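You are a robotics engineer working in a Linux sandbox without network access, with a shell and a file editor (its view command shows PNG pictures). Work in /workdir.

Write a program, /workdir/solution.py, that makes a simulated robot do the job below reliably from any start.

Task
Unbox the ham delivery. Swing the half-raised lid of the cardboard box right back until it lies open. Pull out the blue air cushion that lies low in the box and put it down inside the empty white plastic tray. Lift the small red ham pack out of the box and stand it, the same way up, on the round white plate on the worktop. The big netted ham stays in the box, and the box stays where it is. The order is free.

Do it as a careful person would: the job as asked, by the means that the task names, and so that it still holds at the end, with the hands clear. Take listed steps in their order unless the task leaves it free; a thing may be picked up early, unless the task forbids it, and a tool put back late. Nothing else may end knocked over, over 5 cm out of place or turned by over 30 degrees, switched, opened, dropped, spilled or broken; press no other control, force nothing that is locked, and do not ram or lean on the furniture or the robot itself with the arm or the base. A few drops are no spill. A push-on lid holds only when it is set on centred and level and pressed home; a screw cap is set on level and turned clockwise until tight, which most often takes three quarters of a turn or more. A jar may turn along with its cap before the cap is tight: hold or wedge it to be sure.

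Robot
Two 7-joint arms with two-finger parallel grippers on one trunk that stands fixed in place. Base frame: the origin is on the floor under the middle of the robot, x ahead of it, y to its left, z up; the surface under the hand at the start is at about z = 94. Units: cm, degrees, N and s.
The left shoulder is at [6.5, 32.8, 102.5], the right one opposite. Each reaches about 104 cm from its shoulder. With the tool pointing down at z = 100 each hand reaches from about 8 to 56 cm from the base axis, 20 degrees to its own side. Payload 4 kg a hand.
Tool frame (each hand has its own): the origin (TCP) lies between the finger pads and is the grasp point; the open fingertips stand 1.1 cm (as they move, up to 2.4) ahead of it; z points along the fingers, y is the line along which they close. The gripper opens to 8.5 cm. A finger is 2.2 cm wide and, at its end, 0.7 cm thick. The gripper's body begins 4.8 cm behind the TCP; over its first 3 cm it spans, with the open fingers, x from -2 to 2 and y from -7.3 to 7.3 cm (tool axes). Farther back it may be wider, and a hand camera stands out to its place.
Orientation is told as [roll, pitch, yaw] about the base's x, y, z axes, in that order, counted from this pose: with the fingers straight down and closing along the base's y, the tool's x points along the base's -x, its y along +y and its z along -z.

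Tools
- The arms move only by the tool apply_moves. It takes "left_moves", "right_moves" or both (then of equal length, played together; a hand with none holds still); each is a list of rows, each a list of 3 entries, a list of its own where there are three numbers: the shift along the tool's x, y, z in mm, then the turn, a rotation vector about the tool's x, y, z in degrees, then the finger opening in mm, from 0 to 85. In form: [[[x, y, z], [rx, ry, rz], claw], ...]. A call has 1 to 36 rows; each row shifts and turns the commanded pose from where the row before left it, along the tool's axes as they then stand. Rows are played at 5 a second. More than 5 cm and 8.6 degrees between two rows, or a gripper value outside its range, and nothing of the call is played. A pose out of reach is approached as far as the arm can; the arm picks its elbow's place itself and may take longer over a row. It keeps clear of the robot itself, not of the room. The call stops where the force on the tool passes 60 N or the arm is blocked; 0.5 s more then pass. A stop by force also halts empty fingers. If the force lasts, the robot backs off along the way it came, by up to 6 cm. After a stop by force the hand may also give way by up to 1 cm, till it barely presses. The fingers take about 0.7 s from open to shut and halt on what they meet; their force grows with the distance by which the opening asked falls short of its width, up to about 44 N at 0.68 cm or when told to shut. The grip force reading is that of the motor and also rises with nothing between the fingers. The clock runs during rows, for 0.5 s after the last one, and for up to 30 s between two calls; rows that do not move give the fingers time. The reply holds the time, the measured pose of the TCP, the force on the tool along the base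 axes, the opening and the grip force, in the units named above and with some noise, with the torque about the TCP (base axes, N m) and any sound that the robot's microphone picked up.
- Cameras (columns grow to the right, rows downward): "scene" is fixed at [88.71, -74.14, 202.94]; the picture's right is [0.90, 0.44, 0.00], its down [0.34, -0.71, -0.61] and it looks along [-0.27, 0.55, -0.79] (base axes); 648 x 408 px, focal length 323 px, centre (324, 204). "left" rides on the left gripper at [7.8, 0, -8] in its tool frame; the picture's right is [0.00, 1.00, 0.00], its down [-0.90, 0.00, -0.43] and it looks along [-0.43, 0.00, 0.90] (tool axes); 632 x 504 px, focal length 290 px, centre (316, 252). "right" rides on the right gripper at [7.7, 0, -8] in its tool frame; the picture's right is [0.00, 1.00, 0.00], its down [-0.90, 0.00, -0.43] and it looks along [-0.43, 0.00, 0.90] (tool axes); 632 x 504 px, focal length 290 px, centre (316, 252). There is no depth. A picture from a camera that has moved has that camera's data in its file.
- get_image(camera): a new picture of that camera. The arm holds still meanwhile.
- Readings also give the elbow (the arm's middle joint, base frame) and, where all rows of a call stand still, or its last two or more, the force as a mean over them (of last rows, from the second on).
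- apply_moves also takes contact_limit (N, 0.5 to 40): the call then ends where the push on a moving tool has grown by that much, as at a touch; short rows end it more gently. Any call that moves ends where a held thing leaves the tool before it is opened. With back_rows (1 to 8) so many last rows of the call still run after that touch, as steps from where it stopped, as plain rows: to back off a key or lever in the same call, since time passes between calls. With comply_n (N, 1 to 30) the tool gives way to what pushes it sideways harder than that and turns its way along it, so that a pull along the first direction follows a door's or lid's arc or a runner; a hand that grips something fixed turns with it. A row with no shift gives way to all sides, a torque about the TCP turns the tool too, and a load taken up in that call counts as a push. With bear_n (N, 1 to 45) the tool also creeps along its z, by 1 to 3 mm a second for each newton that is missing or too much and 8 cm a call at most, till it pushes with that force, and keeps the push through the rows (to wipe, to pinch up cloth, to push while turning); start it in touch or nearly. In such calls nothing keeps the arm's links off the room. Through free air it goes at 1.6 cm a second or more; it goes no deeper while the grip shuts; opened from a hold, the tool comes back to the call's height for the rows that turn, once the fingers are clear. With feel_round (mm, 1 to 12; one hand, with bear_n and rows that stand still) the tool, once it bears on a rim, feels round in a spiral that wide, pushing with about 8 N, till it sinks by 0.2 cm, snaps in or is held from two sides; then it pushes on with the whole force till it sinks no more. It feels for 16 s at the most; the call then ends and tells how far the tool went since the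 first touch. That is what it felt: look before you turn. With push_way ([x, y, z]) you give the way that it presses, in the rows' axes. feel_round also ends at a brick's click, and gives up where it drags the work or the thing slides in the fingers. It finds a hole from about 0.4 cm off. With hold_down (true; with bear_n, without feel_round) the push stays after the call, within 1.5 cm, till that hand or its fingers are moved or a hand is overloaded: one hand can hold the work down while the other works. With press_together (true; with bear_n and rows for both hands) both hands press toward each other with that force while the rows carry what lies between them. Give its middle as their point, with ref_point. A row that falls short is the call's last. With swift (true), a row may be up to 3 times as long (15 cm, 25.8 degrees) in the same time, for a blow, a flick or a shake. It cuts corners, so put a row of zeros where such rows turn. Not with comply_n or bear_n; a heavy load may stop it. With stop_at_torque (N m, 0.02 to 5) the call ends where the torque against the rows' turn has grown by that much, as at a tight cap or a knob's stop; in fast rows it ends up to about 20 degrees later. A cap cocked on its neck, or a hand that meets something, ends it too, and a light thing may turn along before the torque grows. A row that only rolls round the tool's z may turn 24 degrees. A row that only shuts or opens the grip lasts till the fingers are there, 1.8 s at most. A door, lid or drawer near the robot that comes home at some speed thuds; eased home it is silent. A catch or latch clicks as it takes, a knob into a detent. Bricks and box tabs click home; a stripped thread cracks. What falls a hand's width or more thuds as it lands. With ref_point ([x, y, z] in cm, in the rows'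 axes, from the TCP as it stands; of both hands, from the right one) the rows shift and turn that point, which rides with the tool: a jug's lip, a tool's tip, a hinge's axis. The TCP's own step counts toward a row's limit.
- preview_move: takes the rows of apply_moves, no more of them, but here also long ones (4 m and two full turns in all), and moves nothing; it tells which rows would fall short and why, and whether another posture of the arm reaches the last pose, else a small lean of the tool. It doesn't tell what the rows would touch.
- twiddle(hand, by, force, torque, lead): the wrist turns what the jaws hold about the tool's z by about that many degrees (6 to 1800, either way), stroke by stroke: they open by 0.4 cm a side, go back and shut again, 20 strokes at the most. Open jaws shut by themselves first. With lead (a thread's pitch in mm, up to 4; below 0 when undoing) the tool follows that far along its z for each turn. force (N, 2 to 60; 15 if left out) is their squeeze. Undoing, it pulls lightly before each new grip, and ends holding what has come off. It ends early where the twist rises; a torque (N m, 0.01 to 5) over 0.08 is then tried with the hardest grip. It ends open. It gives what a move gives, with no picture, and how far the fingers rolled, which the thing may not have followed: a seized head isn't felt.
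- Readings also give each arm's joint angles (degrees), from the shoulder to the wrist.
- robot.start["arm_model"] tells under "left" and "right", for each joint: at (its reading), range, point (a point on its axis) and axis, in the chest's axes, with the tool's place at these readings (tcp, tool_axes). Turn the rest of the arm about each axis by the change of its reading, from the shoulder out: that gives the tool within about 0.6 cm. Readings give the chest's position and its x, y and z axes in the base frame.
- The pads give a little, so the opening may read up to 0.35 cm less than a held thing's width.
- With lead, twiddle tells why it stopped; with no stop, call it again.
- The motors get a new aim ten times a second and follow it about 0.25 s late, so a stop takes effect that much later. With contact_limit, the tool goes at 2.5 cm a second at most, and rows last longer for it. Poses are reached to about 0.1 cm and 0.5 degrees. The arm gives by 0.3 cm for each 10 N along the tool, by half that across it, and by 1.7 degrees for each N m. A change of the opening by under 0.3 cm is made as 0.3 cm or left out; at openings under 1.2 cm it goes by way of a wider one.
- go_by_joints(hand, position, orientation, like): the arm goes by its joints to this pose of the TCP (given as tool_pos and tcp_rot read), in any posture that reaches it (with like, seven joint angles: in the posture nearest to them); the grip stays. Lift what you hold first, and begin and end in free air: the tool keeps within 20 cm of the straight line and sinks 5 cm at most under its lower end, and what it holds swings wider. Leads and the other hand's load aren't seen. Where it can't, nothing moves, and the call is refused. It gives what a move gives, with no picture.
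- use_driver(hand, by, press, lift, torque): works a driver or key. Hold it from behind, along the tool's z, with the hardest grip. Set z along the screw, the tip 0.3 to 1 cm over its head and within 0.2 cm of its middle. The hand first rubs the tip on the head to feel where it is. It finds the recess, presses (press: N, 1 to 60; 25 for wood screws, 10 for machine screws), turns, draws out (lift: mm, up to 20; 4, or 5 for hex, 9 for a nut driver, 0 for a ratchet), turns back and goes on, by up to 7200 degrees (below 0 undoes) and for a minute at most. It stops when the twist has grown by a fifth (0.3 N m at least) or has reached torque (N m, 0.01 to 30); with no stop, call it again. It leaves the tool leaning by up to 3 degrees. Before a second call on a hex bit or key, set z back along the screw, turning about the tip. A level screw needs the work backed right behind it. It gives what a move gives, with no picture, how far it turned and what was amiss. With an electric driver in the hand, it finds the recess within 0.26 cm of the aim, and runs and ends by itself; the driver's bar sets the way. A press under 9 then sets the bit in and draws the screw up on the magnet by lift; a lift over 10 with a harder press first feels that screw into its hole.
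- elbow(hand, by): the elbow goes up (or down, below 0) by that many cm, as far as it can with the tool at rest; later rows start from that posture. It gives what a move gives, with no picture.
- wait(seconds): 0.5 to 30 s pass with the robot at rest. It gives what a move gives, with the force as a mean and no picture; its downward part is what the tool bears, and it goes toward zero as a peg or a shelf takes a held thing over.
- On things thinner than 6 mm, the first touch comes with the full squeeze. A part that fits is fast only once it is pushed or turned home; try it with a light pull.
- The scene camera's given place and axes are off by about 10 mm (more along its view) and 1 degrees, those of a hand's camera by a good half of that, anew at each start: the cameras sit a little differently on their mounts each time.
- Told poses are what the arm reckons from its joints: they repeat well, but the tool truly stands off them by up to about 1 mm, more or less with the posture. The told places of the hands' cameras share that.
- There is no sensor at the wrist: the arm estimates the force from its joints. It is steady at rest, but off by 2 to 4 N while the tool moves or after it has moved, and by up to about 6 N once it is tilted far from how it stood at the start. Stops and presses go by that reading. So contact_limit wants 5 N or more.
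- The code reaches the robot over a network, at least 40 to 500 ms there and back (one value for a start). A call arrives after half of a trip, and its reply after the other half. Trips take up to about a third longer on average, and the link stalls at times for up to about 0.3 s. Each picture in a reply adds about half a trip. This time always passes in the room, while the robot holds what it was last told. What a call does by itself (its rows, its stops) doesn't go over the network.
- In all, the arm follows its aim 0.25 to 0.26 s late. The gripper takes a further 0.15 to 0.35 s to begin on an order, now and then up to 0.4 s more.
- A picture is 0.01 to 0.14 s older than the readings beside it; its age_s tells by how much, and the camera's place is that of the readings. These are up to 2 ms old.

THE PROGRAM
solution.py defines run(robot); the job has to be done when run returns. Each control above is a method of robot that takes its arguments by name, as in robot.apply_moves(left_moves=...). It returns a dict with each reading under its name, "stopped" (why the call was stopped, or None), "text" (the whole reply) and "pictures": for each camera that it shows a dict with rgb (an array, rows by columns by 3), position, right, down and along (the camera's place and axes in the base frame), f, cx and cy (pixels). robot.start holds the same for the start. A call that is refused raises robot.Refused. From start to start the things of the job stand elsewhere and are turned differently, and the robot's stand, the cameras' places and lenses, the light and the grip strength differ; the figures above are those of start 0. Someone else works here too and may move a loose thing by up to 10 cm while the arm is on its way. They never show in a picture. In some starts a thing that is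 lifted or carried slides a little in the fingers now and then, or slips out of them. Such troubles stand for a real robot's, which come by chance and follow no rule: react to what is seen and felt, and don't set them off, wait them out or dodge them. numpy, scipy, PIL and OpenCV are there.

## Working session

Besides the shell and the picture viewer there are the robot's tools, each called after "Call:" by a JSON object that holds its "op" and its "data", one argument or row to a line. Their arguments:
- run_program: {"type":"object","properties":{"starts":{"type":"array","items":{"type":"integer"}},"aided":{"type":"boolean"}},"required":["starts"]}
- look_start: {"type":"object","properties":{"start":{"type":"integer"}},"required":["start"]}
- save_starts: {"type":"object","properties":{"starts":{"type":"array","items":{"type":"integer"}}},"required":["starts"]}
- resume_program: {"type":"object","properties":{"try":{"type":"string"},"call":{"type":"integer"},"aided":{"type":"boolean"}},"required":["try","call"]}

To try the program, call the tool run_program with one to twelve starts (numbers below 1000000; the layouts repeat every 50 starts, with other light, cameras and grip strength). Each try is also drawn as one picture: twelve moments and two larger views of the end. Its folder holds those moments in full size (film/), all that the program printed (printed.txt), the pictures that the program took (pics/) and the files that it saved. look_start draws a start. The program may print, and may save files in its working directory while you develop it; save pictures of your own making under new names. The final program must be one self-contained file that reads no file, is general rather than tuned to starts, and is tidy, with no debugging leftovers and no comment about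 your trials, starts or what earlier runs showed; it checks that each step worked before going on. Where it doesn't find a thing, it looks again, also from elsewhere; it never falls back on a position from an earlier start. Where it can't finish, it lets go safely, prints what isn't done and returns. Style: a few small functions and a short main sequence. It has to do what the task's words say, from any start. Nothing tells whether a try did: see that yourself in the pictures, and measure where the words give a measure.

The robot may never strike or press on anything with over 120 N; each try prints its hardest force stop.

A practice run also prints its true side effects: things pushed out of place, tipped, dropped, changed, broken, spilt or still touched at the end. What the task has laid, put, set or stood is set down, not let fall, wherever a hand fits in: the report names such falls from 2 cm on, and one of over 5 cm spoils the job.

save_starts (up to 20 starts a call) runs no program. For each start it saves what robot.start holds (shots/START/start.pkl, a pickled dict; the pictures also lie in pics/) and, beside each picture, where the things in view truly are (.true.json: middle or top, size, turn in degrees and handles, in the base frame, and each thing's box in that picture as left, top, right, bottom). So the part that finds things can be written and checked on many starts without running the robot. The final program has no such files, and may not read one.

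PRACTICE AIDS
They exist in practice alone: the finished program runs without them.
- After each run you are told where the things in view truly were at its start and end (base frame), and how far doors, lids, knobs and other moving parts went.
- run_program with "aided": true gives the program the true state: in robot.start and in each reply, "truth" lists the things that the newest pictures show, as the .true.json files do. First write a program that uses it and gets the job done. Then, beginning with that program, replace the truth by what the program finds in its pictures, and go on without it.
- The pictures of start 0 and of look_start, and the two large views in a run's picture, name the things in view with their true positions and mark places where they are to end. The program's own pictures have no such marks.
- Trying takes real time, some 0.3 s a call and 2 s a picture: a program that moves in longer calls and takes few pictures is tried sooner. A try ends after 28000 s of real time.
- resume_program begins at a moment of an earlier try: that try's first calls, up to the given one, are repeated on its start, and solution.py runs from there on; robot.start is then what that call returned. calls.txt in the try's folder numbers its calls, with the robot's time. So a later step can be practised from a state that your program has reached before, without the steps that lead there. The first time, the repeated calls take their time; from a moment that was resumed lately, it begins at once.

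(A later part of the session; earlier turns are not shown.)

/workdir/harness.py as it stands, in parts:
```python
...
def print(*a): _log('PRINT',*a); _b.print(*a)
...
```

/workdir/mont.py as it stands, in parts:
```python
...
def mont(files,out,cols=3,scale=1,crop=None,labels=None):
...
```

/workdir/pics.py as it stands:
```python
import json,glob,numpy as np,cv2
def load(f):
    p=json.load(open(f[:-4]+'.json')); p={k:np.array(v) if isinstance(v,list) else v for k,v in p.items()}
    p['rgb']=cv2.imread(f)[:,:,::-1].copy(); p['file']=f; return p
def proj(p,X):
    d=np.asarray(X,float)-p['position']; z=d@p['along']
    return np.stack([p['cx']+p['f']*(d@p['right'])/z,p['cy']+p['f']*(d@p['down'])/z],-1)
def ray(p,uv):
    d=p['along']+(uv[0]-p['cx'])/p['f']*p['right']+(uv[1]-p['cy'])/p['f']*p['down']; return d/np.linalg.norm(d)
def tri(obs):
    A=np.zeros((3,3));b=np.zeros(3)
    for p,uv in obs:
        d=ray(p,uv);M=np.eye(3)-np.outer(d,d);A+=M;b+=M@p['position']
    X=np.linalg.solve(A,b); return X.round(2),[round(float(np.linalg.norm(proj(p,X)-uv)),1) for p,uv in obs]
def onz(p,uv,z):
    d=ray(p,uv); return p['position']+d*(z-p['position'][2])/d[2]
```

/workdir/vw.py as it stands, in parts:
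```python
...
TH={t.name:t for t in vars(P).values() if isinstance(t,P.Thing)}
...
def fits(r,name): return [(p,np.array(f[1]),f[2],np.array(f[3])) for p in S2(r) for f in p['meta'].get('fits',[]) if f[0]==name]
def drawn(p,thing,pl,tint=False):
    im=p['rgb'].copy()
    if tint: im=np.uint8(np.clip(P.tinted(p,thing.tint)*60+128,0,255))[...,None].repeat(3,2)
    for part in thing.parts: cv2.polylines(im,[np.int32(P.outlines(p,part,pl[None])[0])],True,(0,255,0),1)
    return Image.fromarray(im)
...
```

```bash
cd /workdir && cat harness.py ed.py sm.py vw.py && ls runs | tail -30 && python sm.py 025
```

```text
# ================= practice harness (not part of the program) =================
import json as _json, time as _time, builtins as _b, traceback as _tb
_out=[]; _pics=[]; _T={}; _arms={}
def _log(*a): _out.append(" ".join(map(str,a)))
def print(*a): _log('PRINT',*a); _b.print(*a)
_r=lambda v,n=1: np.round(np.asarray(v,float),n).tolist()
_note=Arm.note
def _nt(s,r): s.reply=r; _arms[s.side]=s; _note(s,r)
Arm.note=_nt
_move=Arm.move
def _mv(s,*poses,**k):
    _arms[s.side]=s; e=''
    try: return _move(s,*poses,**k)
    except Exception as x: e='!! '+str(x)[:70]; raise
    finally:
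        g=lambda n:s.reply[f'{s.side}_{n}']
        _log(f"t={s.reply['time']} {s.side[0]} p={_r(g('tool_pos'))} e={np.linalg.norm(s.position-poses[-1][0]):.1f} r={_r(g('tcp_rot'),0)} F={g('wrist_force')} gap={g('finger_gap')} q={np.round(g('joint angles')).astype(int).tolist()}",e,*[l for l in s.reply['text'].split('\n') if 'sound' in l.lower() or 'thud' in l])
Arm.move=_mv
_grip=Arm.grip
def _gr(s,o): _grip(s,o); _log(f"t={s.reply['time']} grip {o} gap={s.gap} F={s.reply[s.side+'_wrist_force']}")
Arm.grip=_gr
_home=Arm.go_home
def _hm(s): _arms[s.side]=s; _home(s); _log(f"t={s.reply['time']} home {s.side} q={_r(s.reply[s.side+'_joint angles'],0)}")
Arm.go_home=_hm
_fit=fit
def fit(pictures,thing,guess):
    t=_time.process_time(); p,s=_fit(pictures,thing,guess)
    key={'box':'box','tray':'cutlery tray','plate':'side plate','cushion':'short air cushion','ham pack':'small ham pack'}.get(thing.name)
    tr=_T.get(key,{}); tr={k:tr[k] for k in('centre','yaw','tilt') if k in tr}
    if thing.name!='fingers': _log(f"   FIT #{len(_pics)-1} {thing.name} {_r(p,2)} s={s:.2f} guess={_r(guess)} {_time.process_time()-t:.1f}s",tr or '')
    if _pics: _pics[-1].setdefault('fits',[]).append([thing.name,_r(p,3),float(s),_r(guess,3)]); _pics[-1]['mount']=_arms['right'].mount_error if 'right' in _arms else None
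    return p,s
_init=Setback.__init__
def _si(s,*a): Exception.__init__(s,*a); _log('   SETBACK',*a)
Setback.__init__=_si
class _Robot:
    def __init__(s,r): s._r=r
    def __getattr__(s,k): return getattr(s._r,k)
    def get_image(s,camera):
        r=s._r.get_image(camera=camera); _T.update({t['name']:dict(t) for t in r.get('truth',[])})
        a=_arms.get(camera); _pics.append(dict(label='',cam=camera,truth=dict(_T),p=a and a.position,R=a and a.axes,gap=a and a.gap)); return r
_run=run
def run(robot):
    try: (globals().get('_probe') or _run)(_Robot(robot))
    except Exception: _log(_tb.format_exc()); raise
    finally:
        open("log.txt","w").write("\n".join(_out)+"\n"); _json.dump(_pics,open('pics.json','w'),default=lambda o:np.asarray(o).tolist())
s=open('prog.py').read()
def sub(a,b):
    global s
    assert s.count(a)==1,(s.count(a),a); s=s.replace(a,b)
def cut(a,b,new):
    global s
    i=s.index(a); j=s.index(b,i) if b else len(s); s=s[:i]+new+s[j:]
def save():
    open('prog.py','w').write(s); open('solution.py','w').write(s+open('harness.py').read()); import solution
"""short summary of runs: sm.py prefix"""
import sys,glob,re,json,numpy as np
for r in sorted(glob.glob('runs/%s*'%sys.argv[1]),key=lambda r:int(r.split('start')[1])):
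    try: L=open(r+'/log.txt').read().split('\n')
    except Exception as e: print(r,'no log'); continue
    P=json.load(open(r+'/pics.json')); o=[]
    key={'tray':'cutlery tray','plate':'side plate','cushion':'short air cushion','ham pack':'small ham pack','lying cushion':'short air cushion'}
    for p in P:
        for n,pl,s,g in p.get('fits',[]):
            if n=='fingers' or p['cam']=='scene': continue
            t=p['truth'].get(key.get(n)); e=''
            if t: e='/%.1f'%np.linalg.norm(np.array(pl[:2])-t['centre'][:2])
            o.append(f"{n[:2]}{s:.2f}{e}".replace('0.','.'))
    print(r[5:],' '.join(o))
    for l in L:
        if ('!!' in l and 'force on the tool changed' not in l) or 'PRINT' in l or ('SETBACK' in l and 'stopped' not in l) or 'Error' in l or 'thud' in l: print('     ',re.sub(r' q=\[.*?\]','',l)[:170])
"""vw.py run name [cols] : draws fits of a thing"""
from ds import *; from mont import mont
import prog as P, sys
from PIL import Image
TH={t.name:t for t in vars(P).values() if isinstance(t,P.Thing)}
def S2(r):
    S=shots(r)
    for p in S:
        if p['meta']['cam']=='right' and p['meta'].get('mount') is not None: p['position']=p['position']-p['R']@np.array(p['meta']['mount'])
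    return S
def fits(r,name): return [(p,np.array(f[1]),f[2],np.array(f[3])) for p in S2(r) for f in p['meta'].get('fits',[]) if f[0]==name]
def drawn(p,thing,pl,tint=False):
    im=p['rgb'].copy()
    if tint: im=np.uint8(np.clip(P.tinted(p,thing.tint)*60+128,0,255))[...,None].repeat(3,2)
    for part in thing.parts: cv2.polylines(im,[np.int32(P.outlines(p,part,pl[None])[0])],True,(0,255,0),1)
    return Image.fromarray(im)
if __name__=='__main__':
    F=fits(sys.argv[1],sys.argv[2]); t=TH[sys.argv[2]]
    mont([drawn(p,t,pl) for p,pl,s,g in F],'tmp/m.png',int(sys.argv[3]),float(sys.argv[4]),labels=['%.2f'%f[2] for f in F])
020_start61
020_start62
020_start63
020_start64
020_start65
020_start66
020_start67
020_start68
021_start58
021_start6
022_start6
023_start6
024_start100
024_start101
024_start102
024_start103
024_start104
024_start105
025_start106
025_start107
025_start108
025_start109
025_start110
025_start111
025_start112
025_start113
025_start114
025_start115
025_start116
025_start117
025_start106 bo.33 op.26 tr.75 cu.46 cu.50 tr.38 tr.70 pl.54 pl.51 ha.50 ha.44 pl.51 ha.41
025_start107 bo.31 op.28 tr.72 cu.50 cu.50 tr.41 tr.70 pl.46 ha.47 ha.38 pl.50 ha.37
025_start108 bo.24 op.33 tr.55 cu.42 cu.48 tr.41 tr.59 pl.48 pl.45 ha.51 ha.44 pl.47 pl.46 ha.44 ha.38 pl.46 ha.44
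         SETBACK the thing slid in the fingers
025_start109 bo.30 op.28 tr.65 cu.43 cu.49 tr.45 tr.67 pl.48 ha.50 ha.38 pl.48 ha.31 ha.31 ha.31 pl.47 ha.31 ha.33 ha.33 ha.33
      t=99.6 r p=[76.4, -18.2, 105.7] e=0.1 r=[14.0, 2.0, -91.0] F=[1.6, -2.0, 0.1] gap=1.44 !! stopped in row 4 (right hand): the held thing left the tool; the comma
         SETBACK the hand fell short of its aim
      t=167.4 r p=[78.2, -11.8, 108.1] e=12.9 r=[20.0, 8.0, -106.0] F=[1.3, -1.3, 0.1] gap=0.0 !! stopped in row 5 (right hand): the held thing left the tool; the comma
      PRINT The job is not finished: stopped in row 5 (right hand): the held thing left the tool; the commanded pose is now the measured one.
025_start110 bo.33 op.33 tr.67 cu.51 cu.48 tr.45 tr.67 pl.45 ha.52 ha.45 pl.47 ha.39 ha.37 pl.47 ha.47
      t=111.4 r p=[71.8, -28.3, 105.8] e=0.2 r=[8.0, -0.0, -89.0] F=[1.3, -0.8, 2.3] gap=6.01 !! stopped in row 4 (right hand): the held thing left the tool; the comma
025_start111 bo.38 op.29 tr.55 cu.47 cu.48 tr.39 tr.52 pl.43 ha.43 ha.40 pl.45 ha.38
025_start112 bo.30 op.30 tr.65 cu.42 cu.49 tr.34 tr.61 pl.51 pl.44 ha.49 ha.38 pl.50 pl.44 ha.32 ha.25 pl.49 pl.44 ha.34 ha.31 ha.33
      t=103.0 r p=[71.3, -13.2, 105.4] e=0.1 r=[8.0, 0.0, -91.0] F=[1.7, 0.0, -0.2] gap=5.4 !! stopped in row 4 (right hand): the held thing left the tool; the comma
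         SETBACK the ham pack was not found
         SETBACK the grip missed
      t=167.6 r p=[72.8, -9.4, 104.6] e=2.5 r=[10.0, 5.0, -120.0] F=[0.9, -0.3, 1.8] gap=0.0 !! stopped in row 3 (right hand): the held thing left the tool; the comma
      PRINT The job is not finished: stopped in row 3 (right hand): the held thing left the tool; the commanded pose is now the measured one.
025_start113 bo.44 bo.34 op.10 op.11 op.11 op.11 op.12
         SETBACK the lid does not lie open
         SETBACK the lid does not lie open
         SETBACK the lid does not lie open
         SETBACK the lid does not lie open
         SETBACK the lid does not lie open
      PRINT Not done: opening the lid (the lid does not lie open).
025_start114 bo.36 op.31 tr.81 cu.47 cu.50 tr.45 tr.81 pl.48 pl.46 ha.51 ha.39 pl.50 ha.45
025_start115 bo.36 op.27 tr.75 cu.50 cu.49 tr.45 tr.77 pl.44 pl.46 ha.51 ha.42 pl.53 ha.45
025_start116 bo.34 op.31 tr.87 cu.42 cu.50 tr.46 tr.69 pl.46 ha.53 ha.40 pl.55 ha.46
025_start117 bo.35 op.29 tr.88 cu.46 cu.48 tr.48 tr.86 pl.56 pl.55 ha.49 ha.41 pl.53 ha.41
```

```bash
cd /workdir && for s in 109 112 110 108; do echo == $s; sed -n '/ham pack/,$p' runs/025_start$s/log.txt | sed 's/ q=\[.*\]//' | cut -c1-170; done; ls runs/025_start113 runs/025_start113/pics
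```

```text
== 109
   FIT #11 ham pack [76.67, -18.72, 94.39, 4.7] s=0.50 guess=[72.3, -19.1, 94.4, -1.5] 0.4s 
t=90.5 r p=[74.8, -19.3, 112.1] e=0.2 r=[17.0, 1.0, -85.0] F=[0.4, -0.6, 1.7] gap=8.52 
   FIT #12 ham pack [76.52, -18.32, 94.79, -0.79] s=0.38 guess=[76.7, -18.7, 94.4, 4.7] 0.3s 
t=92.2 r p=[75.3, -18.9, 107.6] e=0.1 r=[14.0, 2.0, -91.0] F=[-0.4, -1.8, 0.4] gap=8.52 
t=95.3 r p=[76.4, -18.7, 101.6] e=0.1 r=[10.0, 1.0, -90.0] F=[-0.1, -0.6, 1.5] gap=8.52 
t=97.4 grip 0 gap=6.99 F=[0.8, -0.8, 3.3]
   SETBACK stopped in row 4 (right hand): the held thing left the tool; the commanded pose is now the measured one
t=99.6 r p=[76.4, -18.2, 105.7] e=0.1 r=[14.0, 2.0, -91.0] F=[1.6, -2.0, 0.1] gap=1.44 !! stopped in row 4 (right hand): the held thing left the tool; the comma
t=101.0 r p=[76.3, -18.7, 107.7] e=0.1 r=[15.0, 2.0, -90.0] F=[0.0, 0.2, 1.0] gap=0.0 
   SETBACK stopped in row 13 (right hand): the force on the tool changed by as much as was asked; the commanded pose now lies on the row's line, as far along as the tool 
t=104.4 r p=[76.4, -18.7, 103.8] e=4.2 r=[12.0, 1.0, -91.0] F=[1.4, -0.9, 1.4] gap=0.0 !! stopped in row 13 (right hand): the force on the tool changed by as mu
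t=106.3 grip 25.0 gap=2.49 F=[1.9, -2.4, 3.2]
t=108.5 r p=[75.0, -18.8, 109.6] e=0.4 r=[15.0, 2.0, -90.0] F=[1.4, -1.1, 0.6] gap=2.49 
t=111.0 r p=[75.0, -18.8, 121.1] e=0.1 r=[28.0, 5.0, -90.0] F=[1.1, -1.7, -0.6] gap=2.49 
t=113.3 grip 85 gap=8.52 F=[1.3, -1.6, -0.1]
t=116.7 home right
t=120.2 r p=[40.1, -14.1, 124.9] e=0.2 r=[-0.0, 10.0, -90.0] F=[0.8, -2.4, 0.5] gap=8.52 
   FIT #13 plate [40.07, -5.6, 94.0, 0.0] s=0.48 guess=[40.0, -10.0, 94.0, 0.0] 0.1s 
t=123.5 r p=[65.3, -24.7, 123.5] e=0.1 r=[15.0, 13.0, -87.0] F=[0.7, -0.8, 1.8] gap=8.52 
   FIT #14 ham pack [76.83, -13.21, 94.79, 159.72] s=0.31 guess=[72.3, -19.1, 94.4, -1.5] 0.6s 
t=125.7 r p=[68.2, -19.8, 122.9] e=0.1 r=[19.0, 14.0, -86.0] F=[0.2, -0.8, 0.7] gap=8.52 
   FIT #15 ham pack [76.65, -12.9, 94.39, 165.83] s=0.31 guess=[76.8, -13.2, 94.8, 159.7] 0.4s 
t=128.5 r p=[74.3, -12.5, 112.0] e=0.1 r=[18.0, 6.0, -104.0] F=[0.6, -1.6, -1.1] gap=8.52 
   FIT #16 ham pack [77.05, -11.99, 94.79, 161.29] s=0.31 guess=[76.7, -12.9, 94.4, 165.8] 0.4s 
t=130.4 r p=[75.8, -11.8, 107.6] e=0.1 r=[16.0, 6.0, -108.0] F=[0.5, 0.2, 0.3] gap=8.52 
t=133.5 r p=[77.3, -11.7, 101.6] e=0.1 r=[14.0, 5.0, -108.0] F=[1.6, 0.0, 1.7] gap=8.52 
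   SETBACK stopped in row 4 (right hand): the held thing left the tool; the commanded pose is now the measured one
t=138.7 r p=[77.4, -11.5, 120.2] e=0.8 r=[30.0, 15.0, -106.0] F=[1.4, -0.1, 1.4] gap=0.0 
t=141.3 grip 85 gap=8.49 F=[1.4, -0.1, 0.9]
t=145.4 home right
t=148.7 r p=[40.1, -14.1, 124.6] e=0.2 r=[-0.0, 10.0, -90.0] F=[1.0, -1.2, -0.5] gap=8.49 
   FIT #17 plate [40.11, -5.59, 94.0, 0.0] s=0.47 guess=[40.0, -10.0, 94.0, 0.0] 0.1s 
t=152.3 r p=[65.3, -24.7, 123.5] e=0.0 r=[15.0, 13.0, -87.0] F=[1.2, -0.2, -0.2] gap=8.49 
   FIT #18 ham pack [77.2, -13.88, 94.8, 166.58] s=0.31 guess=[72.3, -19.1, 94.4, -1.5] 0.3s 
t=154.2 r p=[68.6, -20.3, 123.0] e=0.1 r=[19.0, 15.0, -86.0] F=[-1.1, -1.1, 0.4] gap=8.49 
   FIT #19 ham pack [77.03, -13.7, 95.2, 169.72] s=0.33 guess=[77.2, -13.9, 94.8, 166.6] 0.4s 
t=156.9 r p=[74.5, -13.6, 112.8] e=0.1 r=[19.0, 5.0, -100.0] F=[0.7, -0.9, 1.2] gap=8.49 
   FIT #20 ham pack [77.54, -12.43, 95.19, 164.41] s=0.33 guess=[77.0, -13.7, 95.2, 169.7] 0.4s 
t=158.5 r p=[74.7, -12.2, 112.5] e=0.1 r=[19.0, 7.0, -105.0] F=[-0.4, -1.7, 0.6] gap=8.49 
   FIT #21 ham pack [77.63, -12.09, 95.39, 163.61] s=0.33 guess=[77.5, -12.4, 95.2, 164.4] 0.4s 
t=160.3 r p=[76.2, -11.8, 108.2] e=0.1 r=[17.0, 7.0, -106.0] F=[1.6, -1.2, 1.1] gap=8.49 
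t=163.5 r p=[77.9, -11.8, 102.2] e=0.1 r=[16.0, 5.0, -106.0] F=[1.4, -0.8, 0.9] gap=8.49 
   SETBACK the hand fell short of its aim
   SETBACK stopped in row 5 (right hand): the held thing left the tool; the commanded pose is now the measured one
t=167.4 r p=[78.2, -11.8, 108.1] e=12.9 r=[20.0, 8.0, -106.0] F=[1.3, -1.3, 0.1] gap=0.0 !! stopped in row 5 (right hand): the held thing left the tool; the comma
PRINT The job is not finished: stopped in row 5 (right hand): the held thing left the tool; the commanded pose is now the measured one.
== 112
   FIT #12 ham pack [71.44, -13.52, 94.8, 1.78] s=0.49 guess=[69.6, -11.5, 94.4, 0.6] 0.4s 
t=93.4 r p=[70.1, -14.1, 112.6] e=0.2 r=[12.0, 1.0, -88.0] F=[0.2, 0.5, 0.2] gap=8.51 
   FIT #13 ham pack [71.56, -13.32, 94.63, -1.16] s=0.38 guess=[71.4, -13.5, 94.8, 1.8] 0.3s 
t=95.6 r p=[70.6, -13.6, 107.5] e=0.1 r=[8.0, 0.0, -91.0] F=[0.8, 0.2, -0.6] gap=8.51 
t=98.9 r p=[71.4, -13.7, 101.5] e=0.0 r=[7.0, 0.0, -91.0] F=[0.7, 0.1, 0.1] gap=8.51 
t=101.1 grip 0 gap=6.95 F=[-1.2, -0.1, 2.6]
   SETBACK stopped in row 4 (right hand): the held thing left the tool; the commanded pose is now the measured one
t=103.0 r p=[71.3, -13.2, 105.4] e=0.1 r=[8.0, 0.0, -91.0] F=[1.7, 0.0, -0.2] gap=5.4 !! stopped in row 4 (right hand): the held thing left the tool; the comma
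t=104.2 r p=[71.3, -13.8, 107.5] e=0.1 r=[9.0, 1.0, -91.0] F=[1.2, 0.2, -1.8] gap=0.0 
   SETBACK stopped in row 11 (right hand): the force on the tool changed by as much as was asked; the commanded pose now lies on the row's line, as far along as the tool 
t=107.3 r p=[71.4, -13.7, 104.0] e=4.5 r=[8.0, 0.0, -91.0] F=[0.7, 0.2, 1.6] gap=0.0 !! stopped in row 11 (right hand): the force on the tool changed by as mu
t=109.6 grip 25.0 gap=2.47 F=[0.4, -0.8, 3.6]
t=112.4 r p=[70.6, -13.7, 110.0] e=0.1 r=[10.0, 1.0, -91.0] F=[-0.3, 0.1, -1.5] gap=2.47 
t=115.1 r p=[70.5, -13.7, 121.0] e=0.1 r=[22.0, 5.0, -91.0] F=[1.4, -0.3, -0.9] gap=2.47 
t=117.4 grip 85 gap=8.51 F=[1.4, -0.3, -0.8]
t=121.2 home right
t=124.7 r p=[39.9, -14.0, 124.8] e=0.2 r=[-0.0, 10.0, -90.0] F=[0.7, -0.8, 0.2] gap=8.51 
   FIT #14 plate [36.36, 2.12, 94.0, 0.0] s=0.50 guess=[40.0, -10.0, 94.0, 0.0] 0.1s 
t=127.2 r p=[36.3, -2.1, 124.7] e=0.1 r=[0.0, 10.0, -90.0] F=[1.9, 0.2, -1.5] gap=8.51 
   FIT #15 plate [36.42, 1.95, 94.0, 0.0] s=0.44 guess=[36.4, 2.1, 94.0, 0.0] 0.1s 
t=131.2 r p=[63.6, -17.8, 123.7] e=0.1 r=[13.0, 14.0, -87.0] F=[0.6, 0.7, -1.7] gap=8.51 
   FIT #16 ham pack [72.21, -9.81, 94.44, 43.06] s=0.32 guess=[69.6, -11.5, 94.4, 0.6] 0.4s 
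t=134.5 r p=[71.2, -11.2, 112.3] e=0.1 r=[14.0, -3.0, -47.0] F=[0.5, 0.3, -0.4] gap=8.51 
   FIT #17 ham pack [70.99, -9.17, 94.83, 42.15] s=0.25 guess=[72.2, -9.8, 94.4, 43.1] 0.5s 
   SETBACK the ham pack was not found
t=137.5 r p=[71.3, -11.3, 121.0] e=0.0 r=[25.0, -8.0, -48.0] F=[0.3, -1.2, -0.9] gap=8.51 
t=139.2 grip 85 gap=8.51 F=[0.9, -0.6, -1.6]
t=143.0 home right
t=146.4 r p=[40.1, -14.2, 124.9] e=0.2 r=[-0.0, 10.0, -90.0] F=[0.7, -0.2, -0.8] gap=8.51 
   FIT #18 plate [36.32, 2.08, 94.0, 0.0] s=0.49 guess=[40.0, -10.0, 94.0, 0.0] 0.1s 
t=149.0 r p=[36.3, -2.1, 124.7] e=0.1 r=[0.0, 10.0, -90.0] F=[2.0, -0.9, -0.1] gap=8.51 
   FIT #19 plate [36.4, 1.97, 94.0, 0.0] s=0.44 guess=[36.3, 2.1, 94.0, 0.0] 0.1s 
t=153.2 r p=[63.7, -17.6, 123.6] e=0.2 r=[12.0, 14.0, -87.0] F=[0.8, 0.0, -1.1] gap=8.51 
   FIT #20 ham pack [72.32, -10.59, 94.0, -30.39] s=0.34 guess=[69.6, -11.5, 94.4, 0.6] 0.3s 
t=156.3 r p=[70.8, -10.2, 111.8] e=0.1 r=[13.0, 7.0, -120.0] F=[1.7, 0.2, -1.1] gap=8.51 
   FIT #21 ham pack [73.35, -9.33, 93.92, -31.26] s=0.31 guess=[72.3, -10.6, 94.0, -30.4] 0.3s 
t=158.1 r p=[71.2, -9.2, 111.7] e=0.1 r=[14.0, 8.0, -121.0] F=[0.6, -0.4, -1.0] gap=8.51 
   FIT #22 ham pack [73.23, -9.27, 94.25, -30.03] s=0.33 guess=[73.3, -9.3, 93.9, -31.3] 0.3s 
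t=160.2 r p=[71.9, -9.3, 107.1] e=0.1 r=[12.0, 5.0, -120.0] F=[0.0, 0.3, 0.1] gap=8.51 
t=163.5 r p=[72.9, -9.6, 101.1] e=0.1 r=[10.0, 3.0, -120.0] F=[0.9, -0.3, -0.1] gap=8.51 
t=165.7 grip 0 gap=5.81 F=[1.0, -1.3, 8.2]
   SETBACK the grip missed
   SETBACK stopped in row 3 (right hand): the held thing left the tool; the commanded pose is now the measured one
t=167.6 r p=[72.8, -9.4, 104.6] e=2.5 r=[10.0, 5.0, -120.0] F=[0.9, -0.3, 1.8] gap=0.0 !! stopped in row 3 (right hand): the held thing left the tool; the comma
PRINT The job is not finished: stopped in row 3 (right hand): the held thing left the tool; the commanded pose is now the measured one.
== 110
   FIT #11 ham pack [72.07, -28.65, 94.8, -1.22] s=0.52 guess=[70.5, -27.8, 94.4, -1.7] 0.4s 
t=100.8 r p=[70.6, -29.0, 112.6] e=0.1 r=[8.0, -0.0, -92.0] F=[0.4, -0.6, 1.8] gap=8.5 
   FIT #12 ham pack [71.97, -28.42, 94.68, 1.11] s=0.45 guess=[72.1, -28.6, 94.8, -1.2] 0.4s 
t=103.2 r p=[71.1, -28.8, 107.5] e=0.0 r=[7.0, 0.0, -89.0] F=[-1.3, -0.3, 2.1] gap=8.5 
t=106.5 r p=[71.8, -28.9, 101.6] e=0.1 r=[7.0, 0.0, -89.0] F=[0.7, 1.0, 2.4] gap=8.5 
t=108.6 grip 0 gap=6.94 F=[0.7, 1.1, 2.2]
   SETBACK stopped in row 4 (right hand): the held thing left the tool; the commanded pose is now the measured one
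t=111.4 r p=[71.8, -28.3, 105.8] e=0.2 r=[8.0, -0.0, -89.0] F=[1.3, -0.8, 2.3] gap=6.01 !! stopped in row 4 (right hand): the held thing left the tool; the comma
t=112.7 r p=[71.8, -28.8, 107.5] e=0.1 r=[7.0, -0.0, -89.0] F=[0.9, 0.4, -2.9] gap=5.97 
   SETBACK stopped in row 6 (right hand): the force on the tool changed by as much as was asked; the commanded pose now lies on the row's line, as far along as the tool g
t=114.9 r p=[71.8, -28.8, 106.1] e=6.5 r=[7.0, 0.0, -89.0] F=[0.0, 0.0, 1.1] gap=6.01 !! stopped in row 6 (right hand): the force on the tool changed by as muc
   SETBACK stopped in row 1 (right hand): the force on the tool changed by as much as was asked; the commanded pose now lies on the row's line, as far along as the tool g
t=115.9 r p=[71.8, -28.7, 107.9] e=8.3 r=[8.0, 0.0, -89.0] F=[-0.4, 2.2, 8.3] gap=2.11 !! stopped in row 1 (right hand): the force on the tool changed by as muc
t=119.4 grip 46.099999999999994 gap=4.68 F=[1.3, 0.8, 1.2]
t=121.7 r p=[71.1, -28.8, 113.2] e=1.5 r=[9.0, 0.0, -89.0] F=[1.5, -0.7, 0.7] gap=4.68 
t=124.7 r p=[71.1, -28.8, 121.0] e=0.1 r=[19.0, 0.0, -89.0] F=[0.3, -1.3, 1.4] gap=4.68 
t=127.8 grip 85 gap=8.5 F=[-0.3, -1.2, 1.3]
t=131.3 home right
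t=134.8 r p=[39.9, -14.1, 124.7] e=0.1 r=[-0.0, 10.0, -90.0] F=[0.7, 0.7, 2.1] gap=8.5 
   FIT #13 plate [35.95, -8.71, 94.0, 0.0] s=0.47 guess=[40.0, -10.0, 94.0, 0.0] 0.1s 
t=139.2 r p=[64.2, -32.5, 124.0] e=0.1 r=[14.0, 11.0, -88.0] F=[1.3, -0.1, 1.5] gap=8.5 
   FIT #14 ham pack [73.33, -27.56, 94.8, -28.92] s=0.39 guess=[70.5, -27.8, 94.4, -1.7] 0.4s 
t=142.4 r p=[71.8, -27.1, 112.6] e=0.1 r=[11.0, 3.0, -119.0] F=[0.9, 0.8, 2.4] gap=8.5 
   FIT #15 ham pack [73.87, -27.6, 94.46, -23.66] s=0.37 guess=[73.3, -27.6, 94.8, -28.9] 0.4s 
t=144.7 r p=[73.0, -27.7, 107.3] e=0.1 r=[8.0, 0.0, -114.0] F=[0.9, -0.4, 0.6] gap=8.5 
t=148.0 r p=[73.6, -27.9, 101.6] e=0.3 r=[7.0, 0.0, -113.0] F=[-0.6, 1.7, 5.0] gap=8.5 
t=150.3 grip 0 gap=7.14 F=[-0.3, 0.9, 5.7]
t=152.1 r p=[73.7, -27.4, 105.1] e=0.3 r=[7.0, -0.0, -114.0] F=[0.5, -0.2, -4.2] gap=7.14 
t=155.4 r p=[67.6, -26.9, 120.4] e=0.1 r=[14.0, 4.0, -114.0] F=[1.9, -0.2, -1.9] gap=7.14 
t=159.1 r p=[35.9, -17.8, 120.8] e=0.2 r=[0.0, 0.0, -90.0] F=[-1.2, 0.3, -2.5] gap=6.94 
   FIT #16 plate [35.9, -8.87, 94.0, 0.0] s=0.47 guess=[35.9, -8.7, 94.0, 0.0] 0.1s 
t=163.1 r p=[35.8, -9.7, 107.5] e=0.1 r=[7.0, -0.0, -90.0] F=[1.5, -0.9, -2.7] gap=6.94 
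   SETBACK stopped in row 15 (right hand): the force on the tool changed by as much as was asked; the commanded pose now lies on the row's line, as far along as the tool 
t=167.0 r p=[36.0, -9.7, 102.2] e=2.7 r=[7.0, -0.0, -90.0] F=[0.1, 0.4, -1.5] gap=6.94 !! stopped in row 15 (right hand): the force on the tool changed by as mu
   SETBACK stopped in row 2 (right hand): the force on the tool changed by as much as was asked; the commanded pose now lies on the row's line, as far along as the tool g
t=168.4 r p=[36.0, -9.7, 102.2] e=2.7 r=[7.0, 0.0, -90.0] F=[0.3, 1.1, -1.7] gap=6.94 !! stopped in row 2 (right hand): the force on the tool changed by as muc
t=170.6 grip 85 gap=8.46 F=[0.4, 1.1, 0.5]
t=173.5 r p=[35.2, -9.7, 108.2] e=0.1 r=[7.0, 0.0, -90.0] F=[-0.2, 0.0, 1.1] gap=8.46 
t=176.2 r p=[35.3, -9.7, 121.0] e=0.1 r=[7.0, 0.0, -90.0] F=[-0.5, 0.0, 0.0] gap=8.46 
t=177.7 r p=[35.9, -13.0, 124.7] e=0.1 r=[-0.0, 10.0, -90.0] F=[-1.5, 1.7, 1.2] gap=8.46 
   FIT #17 ham pack [36.31, -12.3, 94.4, -4.81] s=0.47 guess=[35.9, -8.9, 94.0, 0.0] 0.4s 
== 108
   FIT #12 ham pack [76.7, -28.56, 94.8, 3.68] s=0.51 guess=[74.6, -27.4, 94.4, -2.0] 0.3s 
t=100.6 r p=[75.1, -29.2, 112.6] e=0.2 r=[16.0, -0.0, -87.0] F=[-0.1, -0.2, -1.0] gap=8.48 
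   FIT #13 ham pack [76.62, -28.42, 94.74, 0.33] s=0.44 guess=[76.7, -28.6, 94.8, 3.7] 0.3s 
t=102.5 r p=[75.6, -28.9, 107.7] e=0.1 r=[12.0, 0.0, -90.0] F=[-0.7, -0.7, 0.4] gap=8.48 
t=105.7 r p=[76.4, -28.8, 101.5] e=0.2 r=[8.0, 0.0, -90.0] F=[-0.5, -0.1, -0.6] gap=8.48 
t=107.7 grip 0 gap=6.97 F=[0.2, 0.7, 1.5]
t=110.2 r p=[76.5, -28.3, 105.6] e=0.0 r=[11.0, 0.0, -90.0] F=[-0.8, 0.1, -3.5] gap=6.45 
   SETBACK the thing slid in the fingers
t=111.3 r p=[76.5, -28.8, 107.6] e=0.1 r=[13.0, 0.0, -90.0] F=[0.0, 0.3, -5.1] gap=6.4 
   SETBACK stopped in row 9 (right hand): the force on the tool changed by as much as was asked; the commanded pose now lies on the row's line, as far along as the tool g
t=113.9 r p=[76.5, -28.9, 105.2] e=5.5 r=[11.0, 0.0, -90.0] F=[0.5, -0.3, -3.3] gap=6.4 !! stopped in row 9 (right hand): the force on the tool changed by as muc
   SETBACK stopped in row 3 (right hand): the force on the tool changed by as much as was asked; the commanded pose now lies on the row's line, as far along as the tool g
t=115.3 r p=[76.5, -28.8, 105.2] e=5.5 r=[11.0, 0.0, -90.0] F=[-0.1, 0.0, -3.2] gap=6.4 !! stopped in row 3 (right hand): the force on the tool changed by as muc
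t=117.5 grip 85 gap=8.53 F=[-0.7, 0.4, -1.5]
t=119.6 r p=[75.4, -28.8, 111.1] e=0.1 r=[14.0, 0.0, -90.0] F=[0.3, -0.1, -0.7] gap=8.53 
t=121.8 r p=[75.4, -28.8, 121.0] e=0.1 r=[26.0, 1.0, -90.0] F=[-0.5, 0.1, -1.6] gap=8.53 
t=123.3 grip 85 gap=8.53 F=[-0.5, 0.1, -1.4]
t=126.4 home right
t=130.5 r p=[40.0, -14.2, 124.7] e=0.1 r=[-0.0, 10.0, -90.0] F=[-0.4, 0.2, 0.2] gap=8.53 
   FIT #14 plate [43.25, -19.45, 94.0, 0.0] s=0.47 guess=[40.0, -10.0, 94.0, 0.0] 0.1s 
t=132.6 r p=[43.4, -23.7, 124.7] e=0.1 r=[-0.0, 10.0, -90.0] F=[-0.8, 0.0, 0.4] gap=8.53 
   FIT #15 plate [44.07, -19.49, 94.0, 0.0] s=0.46 guess=[43.2, -19.4, 94.0, 0.0] 0.1s 
t=136.6 r p=[66.5, -32.0, 123.5] e=0.3 r=[17.0, 11.0, -87.0] F=[-1.1, 0.1, -0.7] gap=8.53 
   FIT #16 ham pack [77.21, -28.15, 94.8, -0.84] s=0.44 guess=[74.6, -27.4, 94.4, -2.0] 0.3s 
t=139.4 r p=[75.3, -28.5, 112.5] e=0.1 r=[16.0, 1.0, -90.0] F=[-0.8, -0.6, -0.4] gap=8.53 
   FIT #17 ham pack [77.11, -27.85, 95.2, -6.56] s=0.38 guess=[77.2, -28.1, 94.8, -0.8] 0.3s 
t=141.3 r p=[76.0, -28.3, 108.1] e=0.2 r=[13.0, 1.0, -97.0] F=[-1.3, 0.0, -0.4] gap=8.53 
t=144.5 r p=[76.9, -28.2, 101.9] e=0.2 r=[9.0, 0.0, -97.0] F=[0.7, -0.9, 0.2] gap=8.53 
t=146.6 grip 0 gap=7.07 F=[1.2, -2.1, 1.6]
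t=148.2 r p=[77.0, -27.8, 105.8] e=0.3 r=[13.0, 1.0, -96.0] F=[1.9, -0.2, -3.9] gap=7.07 
t=151.3 r p=[71.0, -27.2, 121.2] e=0.1 r=[20.0, 3.0, -96.0] F=[-0.7, -0.1, -5.1] gap=6.91 
t=154.6 r p=[44.0, -28.5, 120.8] e=0.2 r=[0.0, 0.0, -90.0] F=[0.5, 0.1, -3.1] gap=6.91 
   FIT #18 plate [44.02, -19.53, 94.0, 0.0] s=0.46 guess=[44.1, -19.5, 94.0, 0.0] 0.1s 
t=158.2 r p=[44.1, -20.4, 107.5] e=0.1 r=[7.0, -0.0, -90.0] F=[0.0, 0.0, -4.5] gap=6.91 
   SETBACK stopped in row 14 (right hand): the force on the tool changed by as much as was asked; the commanded pose now lies on the row's line, as far along as the tool 
t=161.8 r p=[44.0, -20.4, 102.6] e=3.1 r=[7.0, -0.0, -90.0] F=[-0.4, -1.1, -2.6] gap=6.91 !! stopped in row 14 (right hand): the force on the tool changed by as mu
   SETBACK stopped in row 2 (right hand): the force on the tool changed by as much as was asked; the commanded pose now lies on the row's line, as far along as the tool g
t=163.1 r p=[44.0, -20.4, 102.6] e=3.1 r=[7.0, -0.0, -90.0] F=[-0.6, -1.0, -2.6] gap=6.91 !! stopped in row 2 (right hand): the force on the tool changed by as muc
t=165.0 grip 85 gap=8.53 F=[-0.5, -0.8, -0.3]
t=167.7 r p=[43.4, -20.4, 108.5] e=0.1 r=[7.0, -0.0, -90.0] F=[-0.2, -0.1, 0.0] gap=8.53 
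t=170.3 r p=[43.4, -20.4, 121.0] e=0.0 r=[7.0, -0.0, -90.0] F=[-0.7, -0.5, -1.4] gap=8.53 
t=171.6 r p=[44.0, -23.6, 124.7] e=0.1 r=[0.0, 10.0, -90.0] F=[-0.6, -1.0, -1.2] gap=8.53 
   FIT #19 ham pack [44.19, -22.71, 94.32, -0.89] s=0.44 guess=[44.0, -19.5, 94.0, 0.0] 0.4s 
runs/025_start113:
calls.txt
film
film.png
log.txt
pics
pics.json
printed.txt
solution.py

runs/025_start113/pics:
000_left.json
000_left.png
000_right.json
000_right.png
000_scene.json
000_scene.png
004_scene.json
004_scene.png
006_right.json
006_right.png
008_right.json
008_right.png
016_left.json
016_left.png
027_left.json
027_left.png
038_left.json
038_left.png
049_left.json
049_left.png
059_left.json
059_left.png
```

```bash
cd /workdir && cut -c1-170 runs/025_start113/log.txt | head -20; python vw.py runs/025_start113 'open lid' 2 0.8; cat ds.py mont.py
```

```text
t=11.0 home right q=[-32.0, 1.0, -9.0, 69.0, 1.0, 109.0, 113.0]
   FIT #0 box [85.82, -4.39, 94.0, 0.07] s=0.24 guess=[65.0, -20.0, 94.0, 0.0] 0.5s 
t=14.0 r p=[45.9, -27.0, 126.2] e=0.2 r=[-1.0, 50.0, -116.0] F=[-1.1, -0.3, 0.7] gap=8.5 q=[-34, 3, -7, 84, -50, 94, 89] 
   FIT #1 box [90.37, -5.02, 94.0, 0.24] s=0.44 guess=[85.8, -4.4, 94.0, 0.1] 0.1s 
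t=15.6 r p=[50.4, -27.5, 126.0] e=0.2 r=[0.0, 50.0, -114.0] F=[-0.7, 0.3, 0.3] gap=8.5 q=[-32, 10, -8, 77, -49, 92, 87] 
   FIT #2 box [90.88, -3.7, 94.0, 0.45] s=0.34 guess=[90.4, -5.0, 94.0, 0.2] 0.1s 
t=19.6 r p=[63.1, -24.6, 124.0] e=0.2 r=[-73.0, 0.0, 146.0] F=[-1.2, 0.9, 1.0] gap=0.0 q=[-26, 19, -5, 88, -76, 72, 13] 
t=25.8 r p=[74.7, 21.1, 124.9] e=0.1 r=[-72.0, -0.0, 146.0] F=[-1.1, -0.8, 0.8] gap=0.0 q=[30, 43, 1, 46, -54, 32, -33] 
t=27.8 r p=[74.7, 2.2, 124.9] e=0.1 r=[-73.0, 0.0, 146.0] F=[-1.6, -0.4, -0.1] gap=0.0 q=[6, 32, -10, 66, -67, 41, -9] 
t=33.1 r p=[61.5, -14.8, 124.0] e=0.0 r=[10.0, 14.0, -88.0] F=[-0.9, -0.8, 0.9] gap=8.5 q=[12, 37, 2, 19, -14, 111, 73] 
   FIT #3 open lid [87.88, -2.49, 93.0, 4.45] s=0.10 guess=[90.9, -3.7, 94.0, 0.5] 0.1s 
   SETBACK the lid does not lie open
t=35.0 grip 85 gap=8.5 F=[-1.1, 0.0, 0.6]
t=38.4 home right q=[-45.0, 2.0, -22.0, 69.0, 1.0, 109.0, 113.0]
t=43.9 r p=[63.0, -24.4, 123.9] e=0.1 r=[-73.0, -0.0, 146.0] F=[-0.6, 0.0, -0.7] gap=0.0 q=[-36, 20, -20, 88, -70, 68, 11] 
t=50.0 r p=[74.9, 21.3, 125.0] e=0.2 r=[-73.0, 0.0, 146.0] F=[-1.2, -0.4, 0.9] gap=0.0 q=[27, 43, -6, 45, -47, 30, -36] 
t=52.0 r p=[74.8, 2.1, 125.0] e=0.1 r=[-73.0, 0.0, 146.0] F=[-1.1, -0.9, 0.8] gap=0.0 q=[0, 33, -22, 65, -59, 37, -12] 
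t=57.2 r p=[61.4, -14.8, 124.1] e=0.1 r=[10.0, 14.0, -88.0] F=[0.1, 0.0, 0.5] gap=8.46 q=[11, 38, -8, 16, -6, 113, 71] 
   FIT #4 open lid [87.93, -2.59, 93.0, 4.45] s=0.11 guess=[90.9, -3.7, 94.0, 0.5] 0.2s 
   SETBACK the lid does not lie open
import json,glob,numpy as np,cv2
from pics import *
def runs(pat='runs/01[46]_*'): return sorted(glob.glob(pat))
def shots(run,*labels):
    P=json.load(open(run+'/pics.json')); F=[f for f in sorted(glob.glob(run+'/pics/*.png')) if '/000_' not in f]
    F=F[-len(P):]
    out=[]
    for m,f in zip(P,F):
        if not labels or m['label'] in labels:
            p=load(f); p['meta']=m; p['truth']=m['truth']; p['p']=np.array(m['p']); p['R']=np.array(m['R']); out.append(p)
    return out
import per,functools
@functools.cache
def calib(run):
    return per.fit([per.in_tool(p) for p in shots(run,'tray','lid') if p['meta']['cam']=='right'][:2],per.grey,per.FINGERS,[0,0,0,0],[1.8,1.5,1.8,0],.3,.03)[0][:3]
def cshots(run,*labels):
    S=shots(run,*labels)
    for p in S:
        if p['meta']['cam']=='right': p['position']=p['position']-p['R']@calib(run)
    return S
import sys
from PIL import Image, ImageDraw
def mont(files,out,cols=3,scale=1,crop=None,labels=None):
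    ims=[Image.open(f).convert('RGB') if isinstance(f,str) else f for f in files]
    if crop: ims=[i.crop(crop) for i in ims]
    ims=[i.resize((int(i.width*scale),int(i.height*scale)),Image.LANCZOS) for i in ims]
    w=max(i.width for i in ims);h=max(i.height for i in ims)
    rows=(len(ims)+cols-1)//cols
    M=Image.new('RGB',(w*cols,h*rows))
    d=ImageDraw.Draw(M)
    for k,i in enumerate(ims):
        M.paste(i,(k%cols*w,k//cols*h))
        d.text((k%cols*w+3,k//cols*h+3),str(labels[k]) if labels else (files[k][-32:] if isinstance(files[k],str) else str(k)),fill=(255,255,0))
    M.save(out)
if __name__=='__main__':
    mont(sys.argv[4:],sys.argv[1],int(sys.argv[2]),float(sys.argv[3]))
```

```bash
cd /workdir && python - <<'E'
from vw import *
r='runs/025_start113'
F=fits(r,'box')+fits(r,'open lid')[:1]
ims=[drawn(p,TH['open lid'] if i==3 else P.BOX,pl) for i,(p,pl,s,g) in enumerate(F)]
ims+=[drawn(p,P.BOX,pl,True) for p,pl,s,g in F[1:3]]
mont(ims,'tmp/m.png',2,1)
import json
for f in sorted(glob.glob('shots/13/pics/*true.json')):
    print(f,[(t['name'],t.get('centre'),t.get('yaw')) for t in json.load(open(f))][:10] if isinstance(json.load(open(f)),list) else json.load(open(f)).keys())
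E
```

```text
shots/13/pics/000_left.true.json dict_keys(['time_s', 'things'])
shots/13/pics/000_right.true.json dict_keys(['time_s', 'things'])
shots/13/pics/000_scene.true.json dict_keys(['time_s', 'things'])
```

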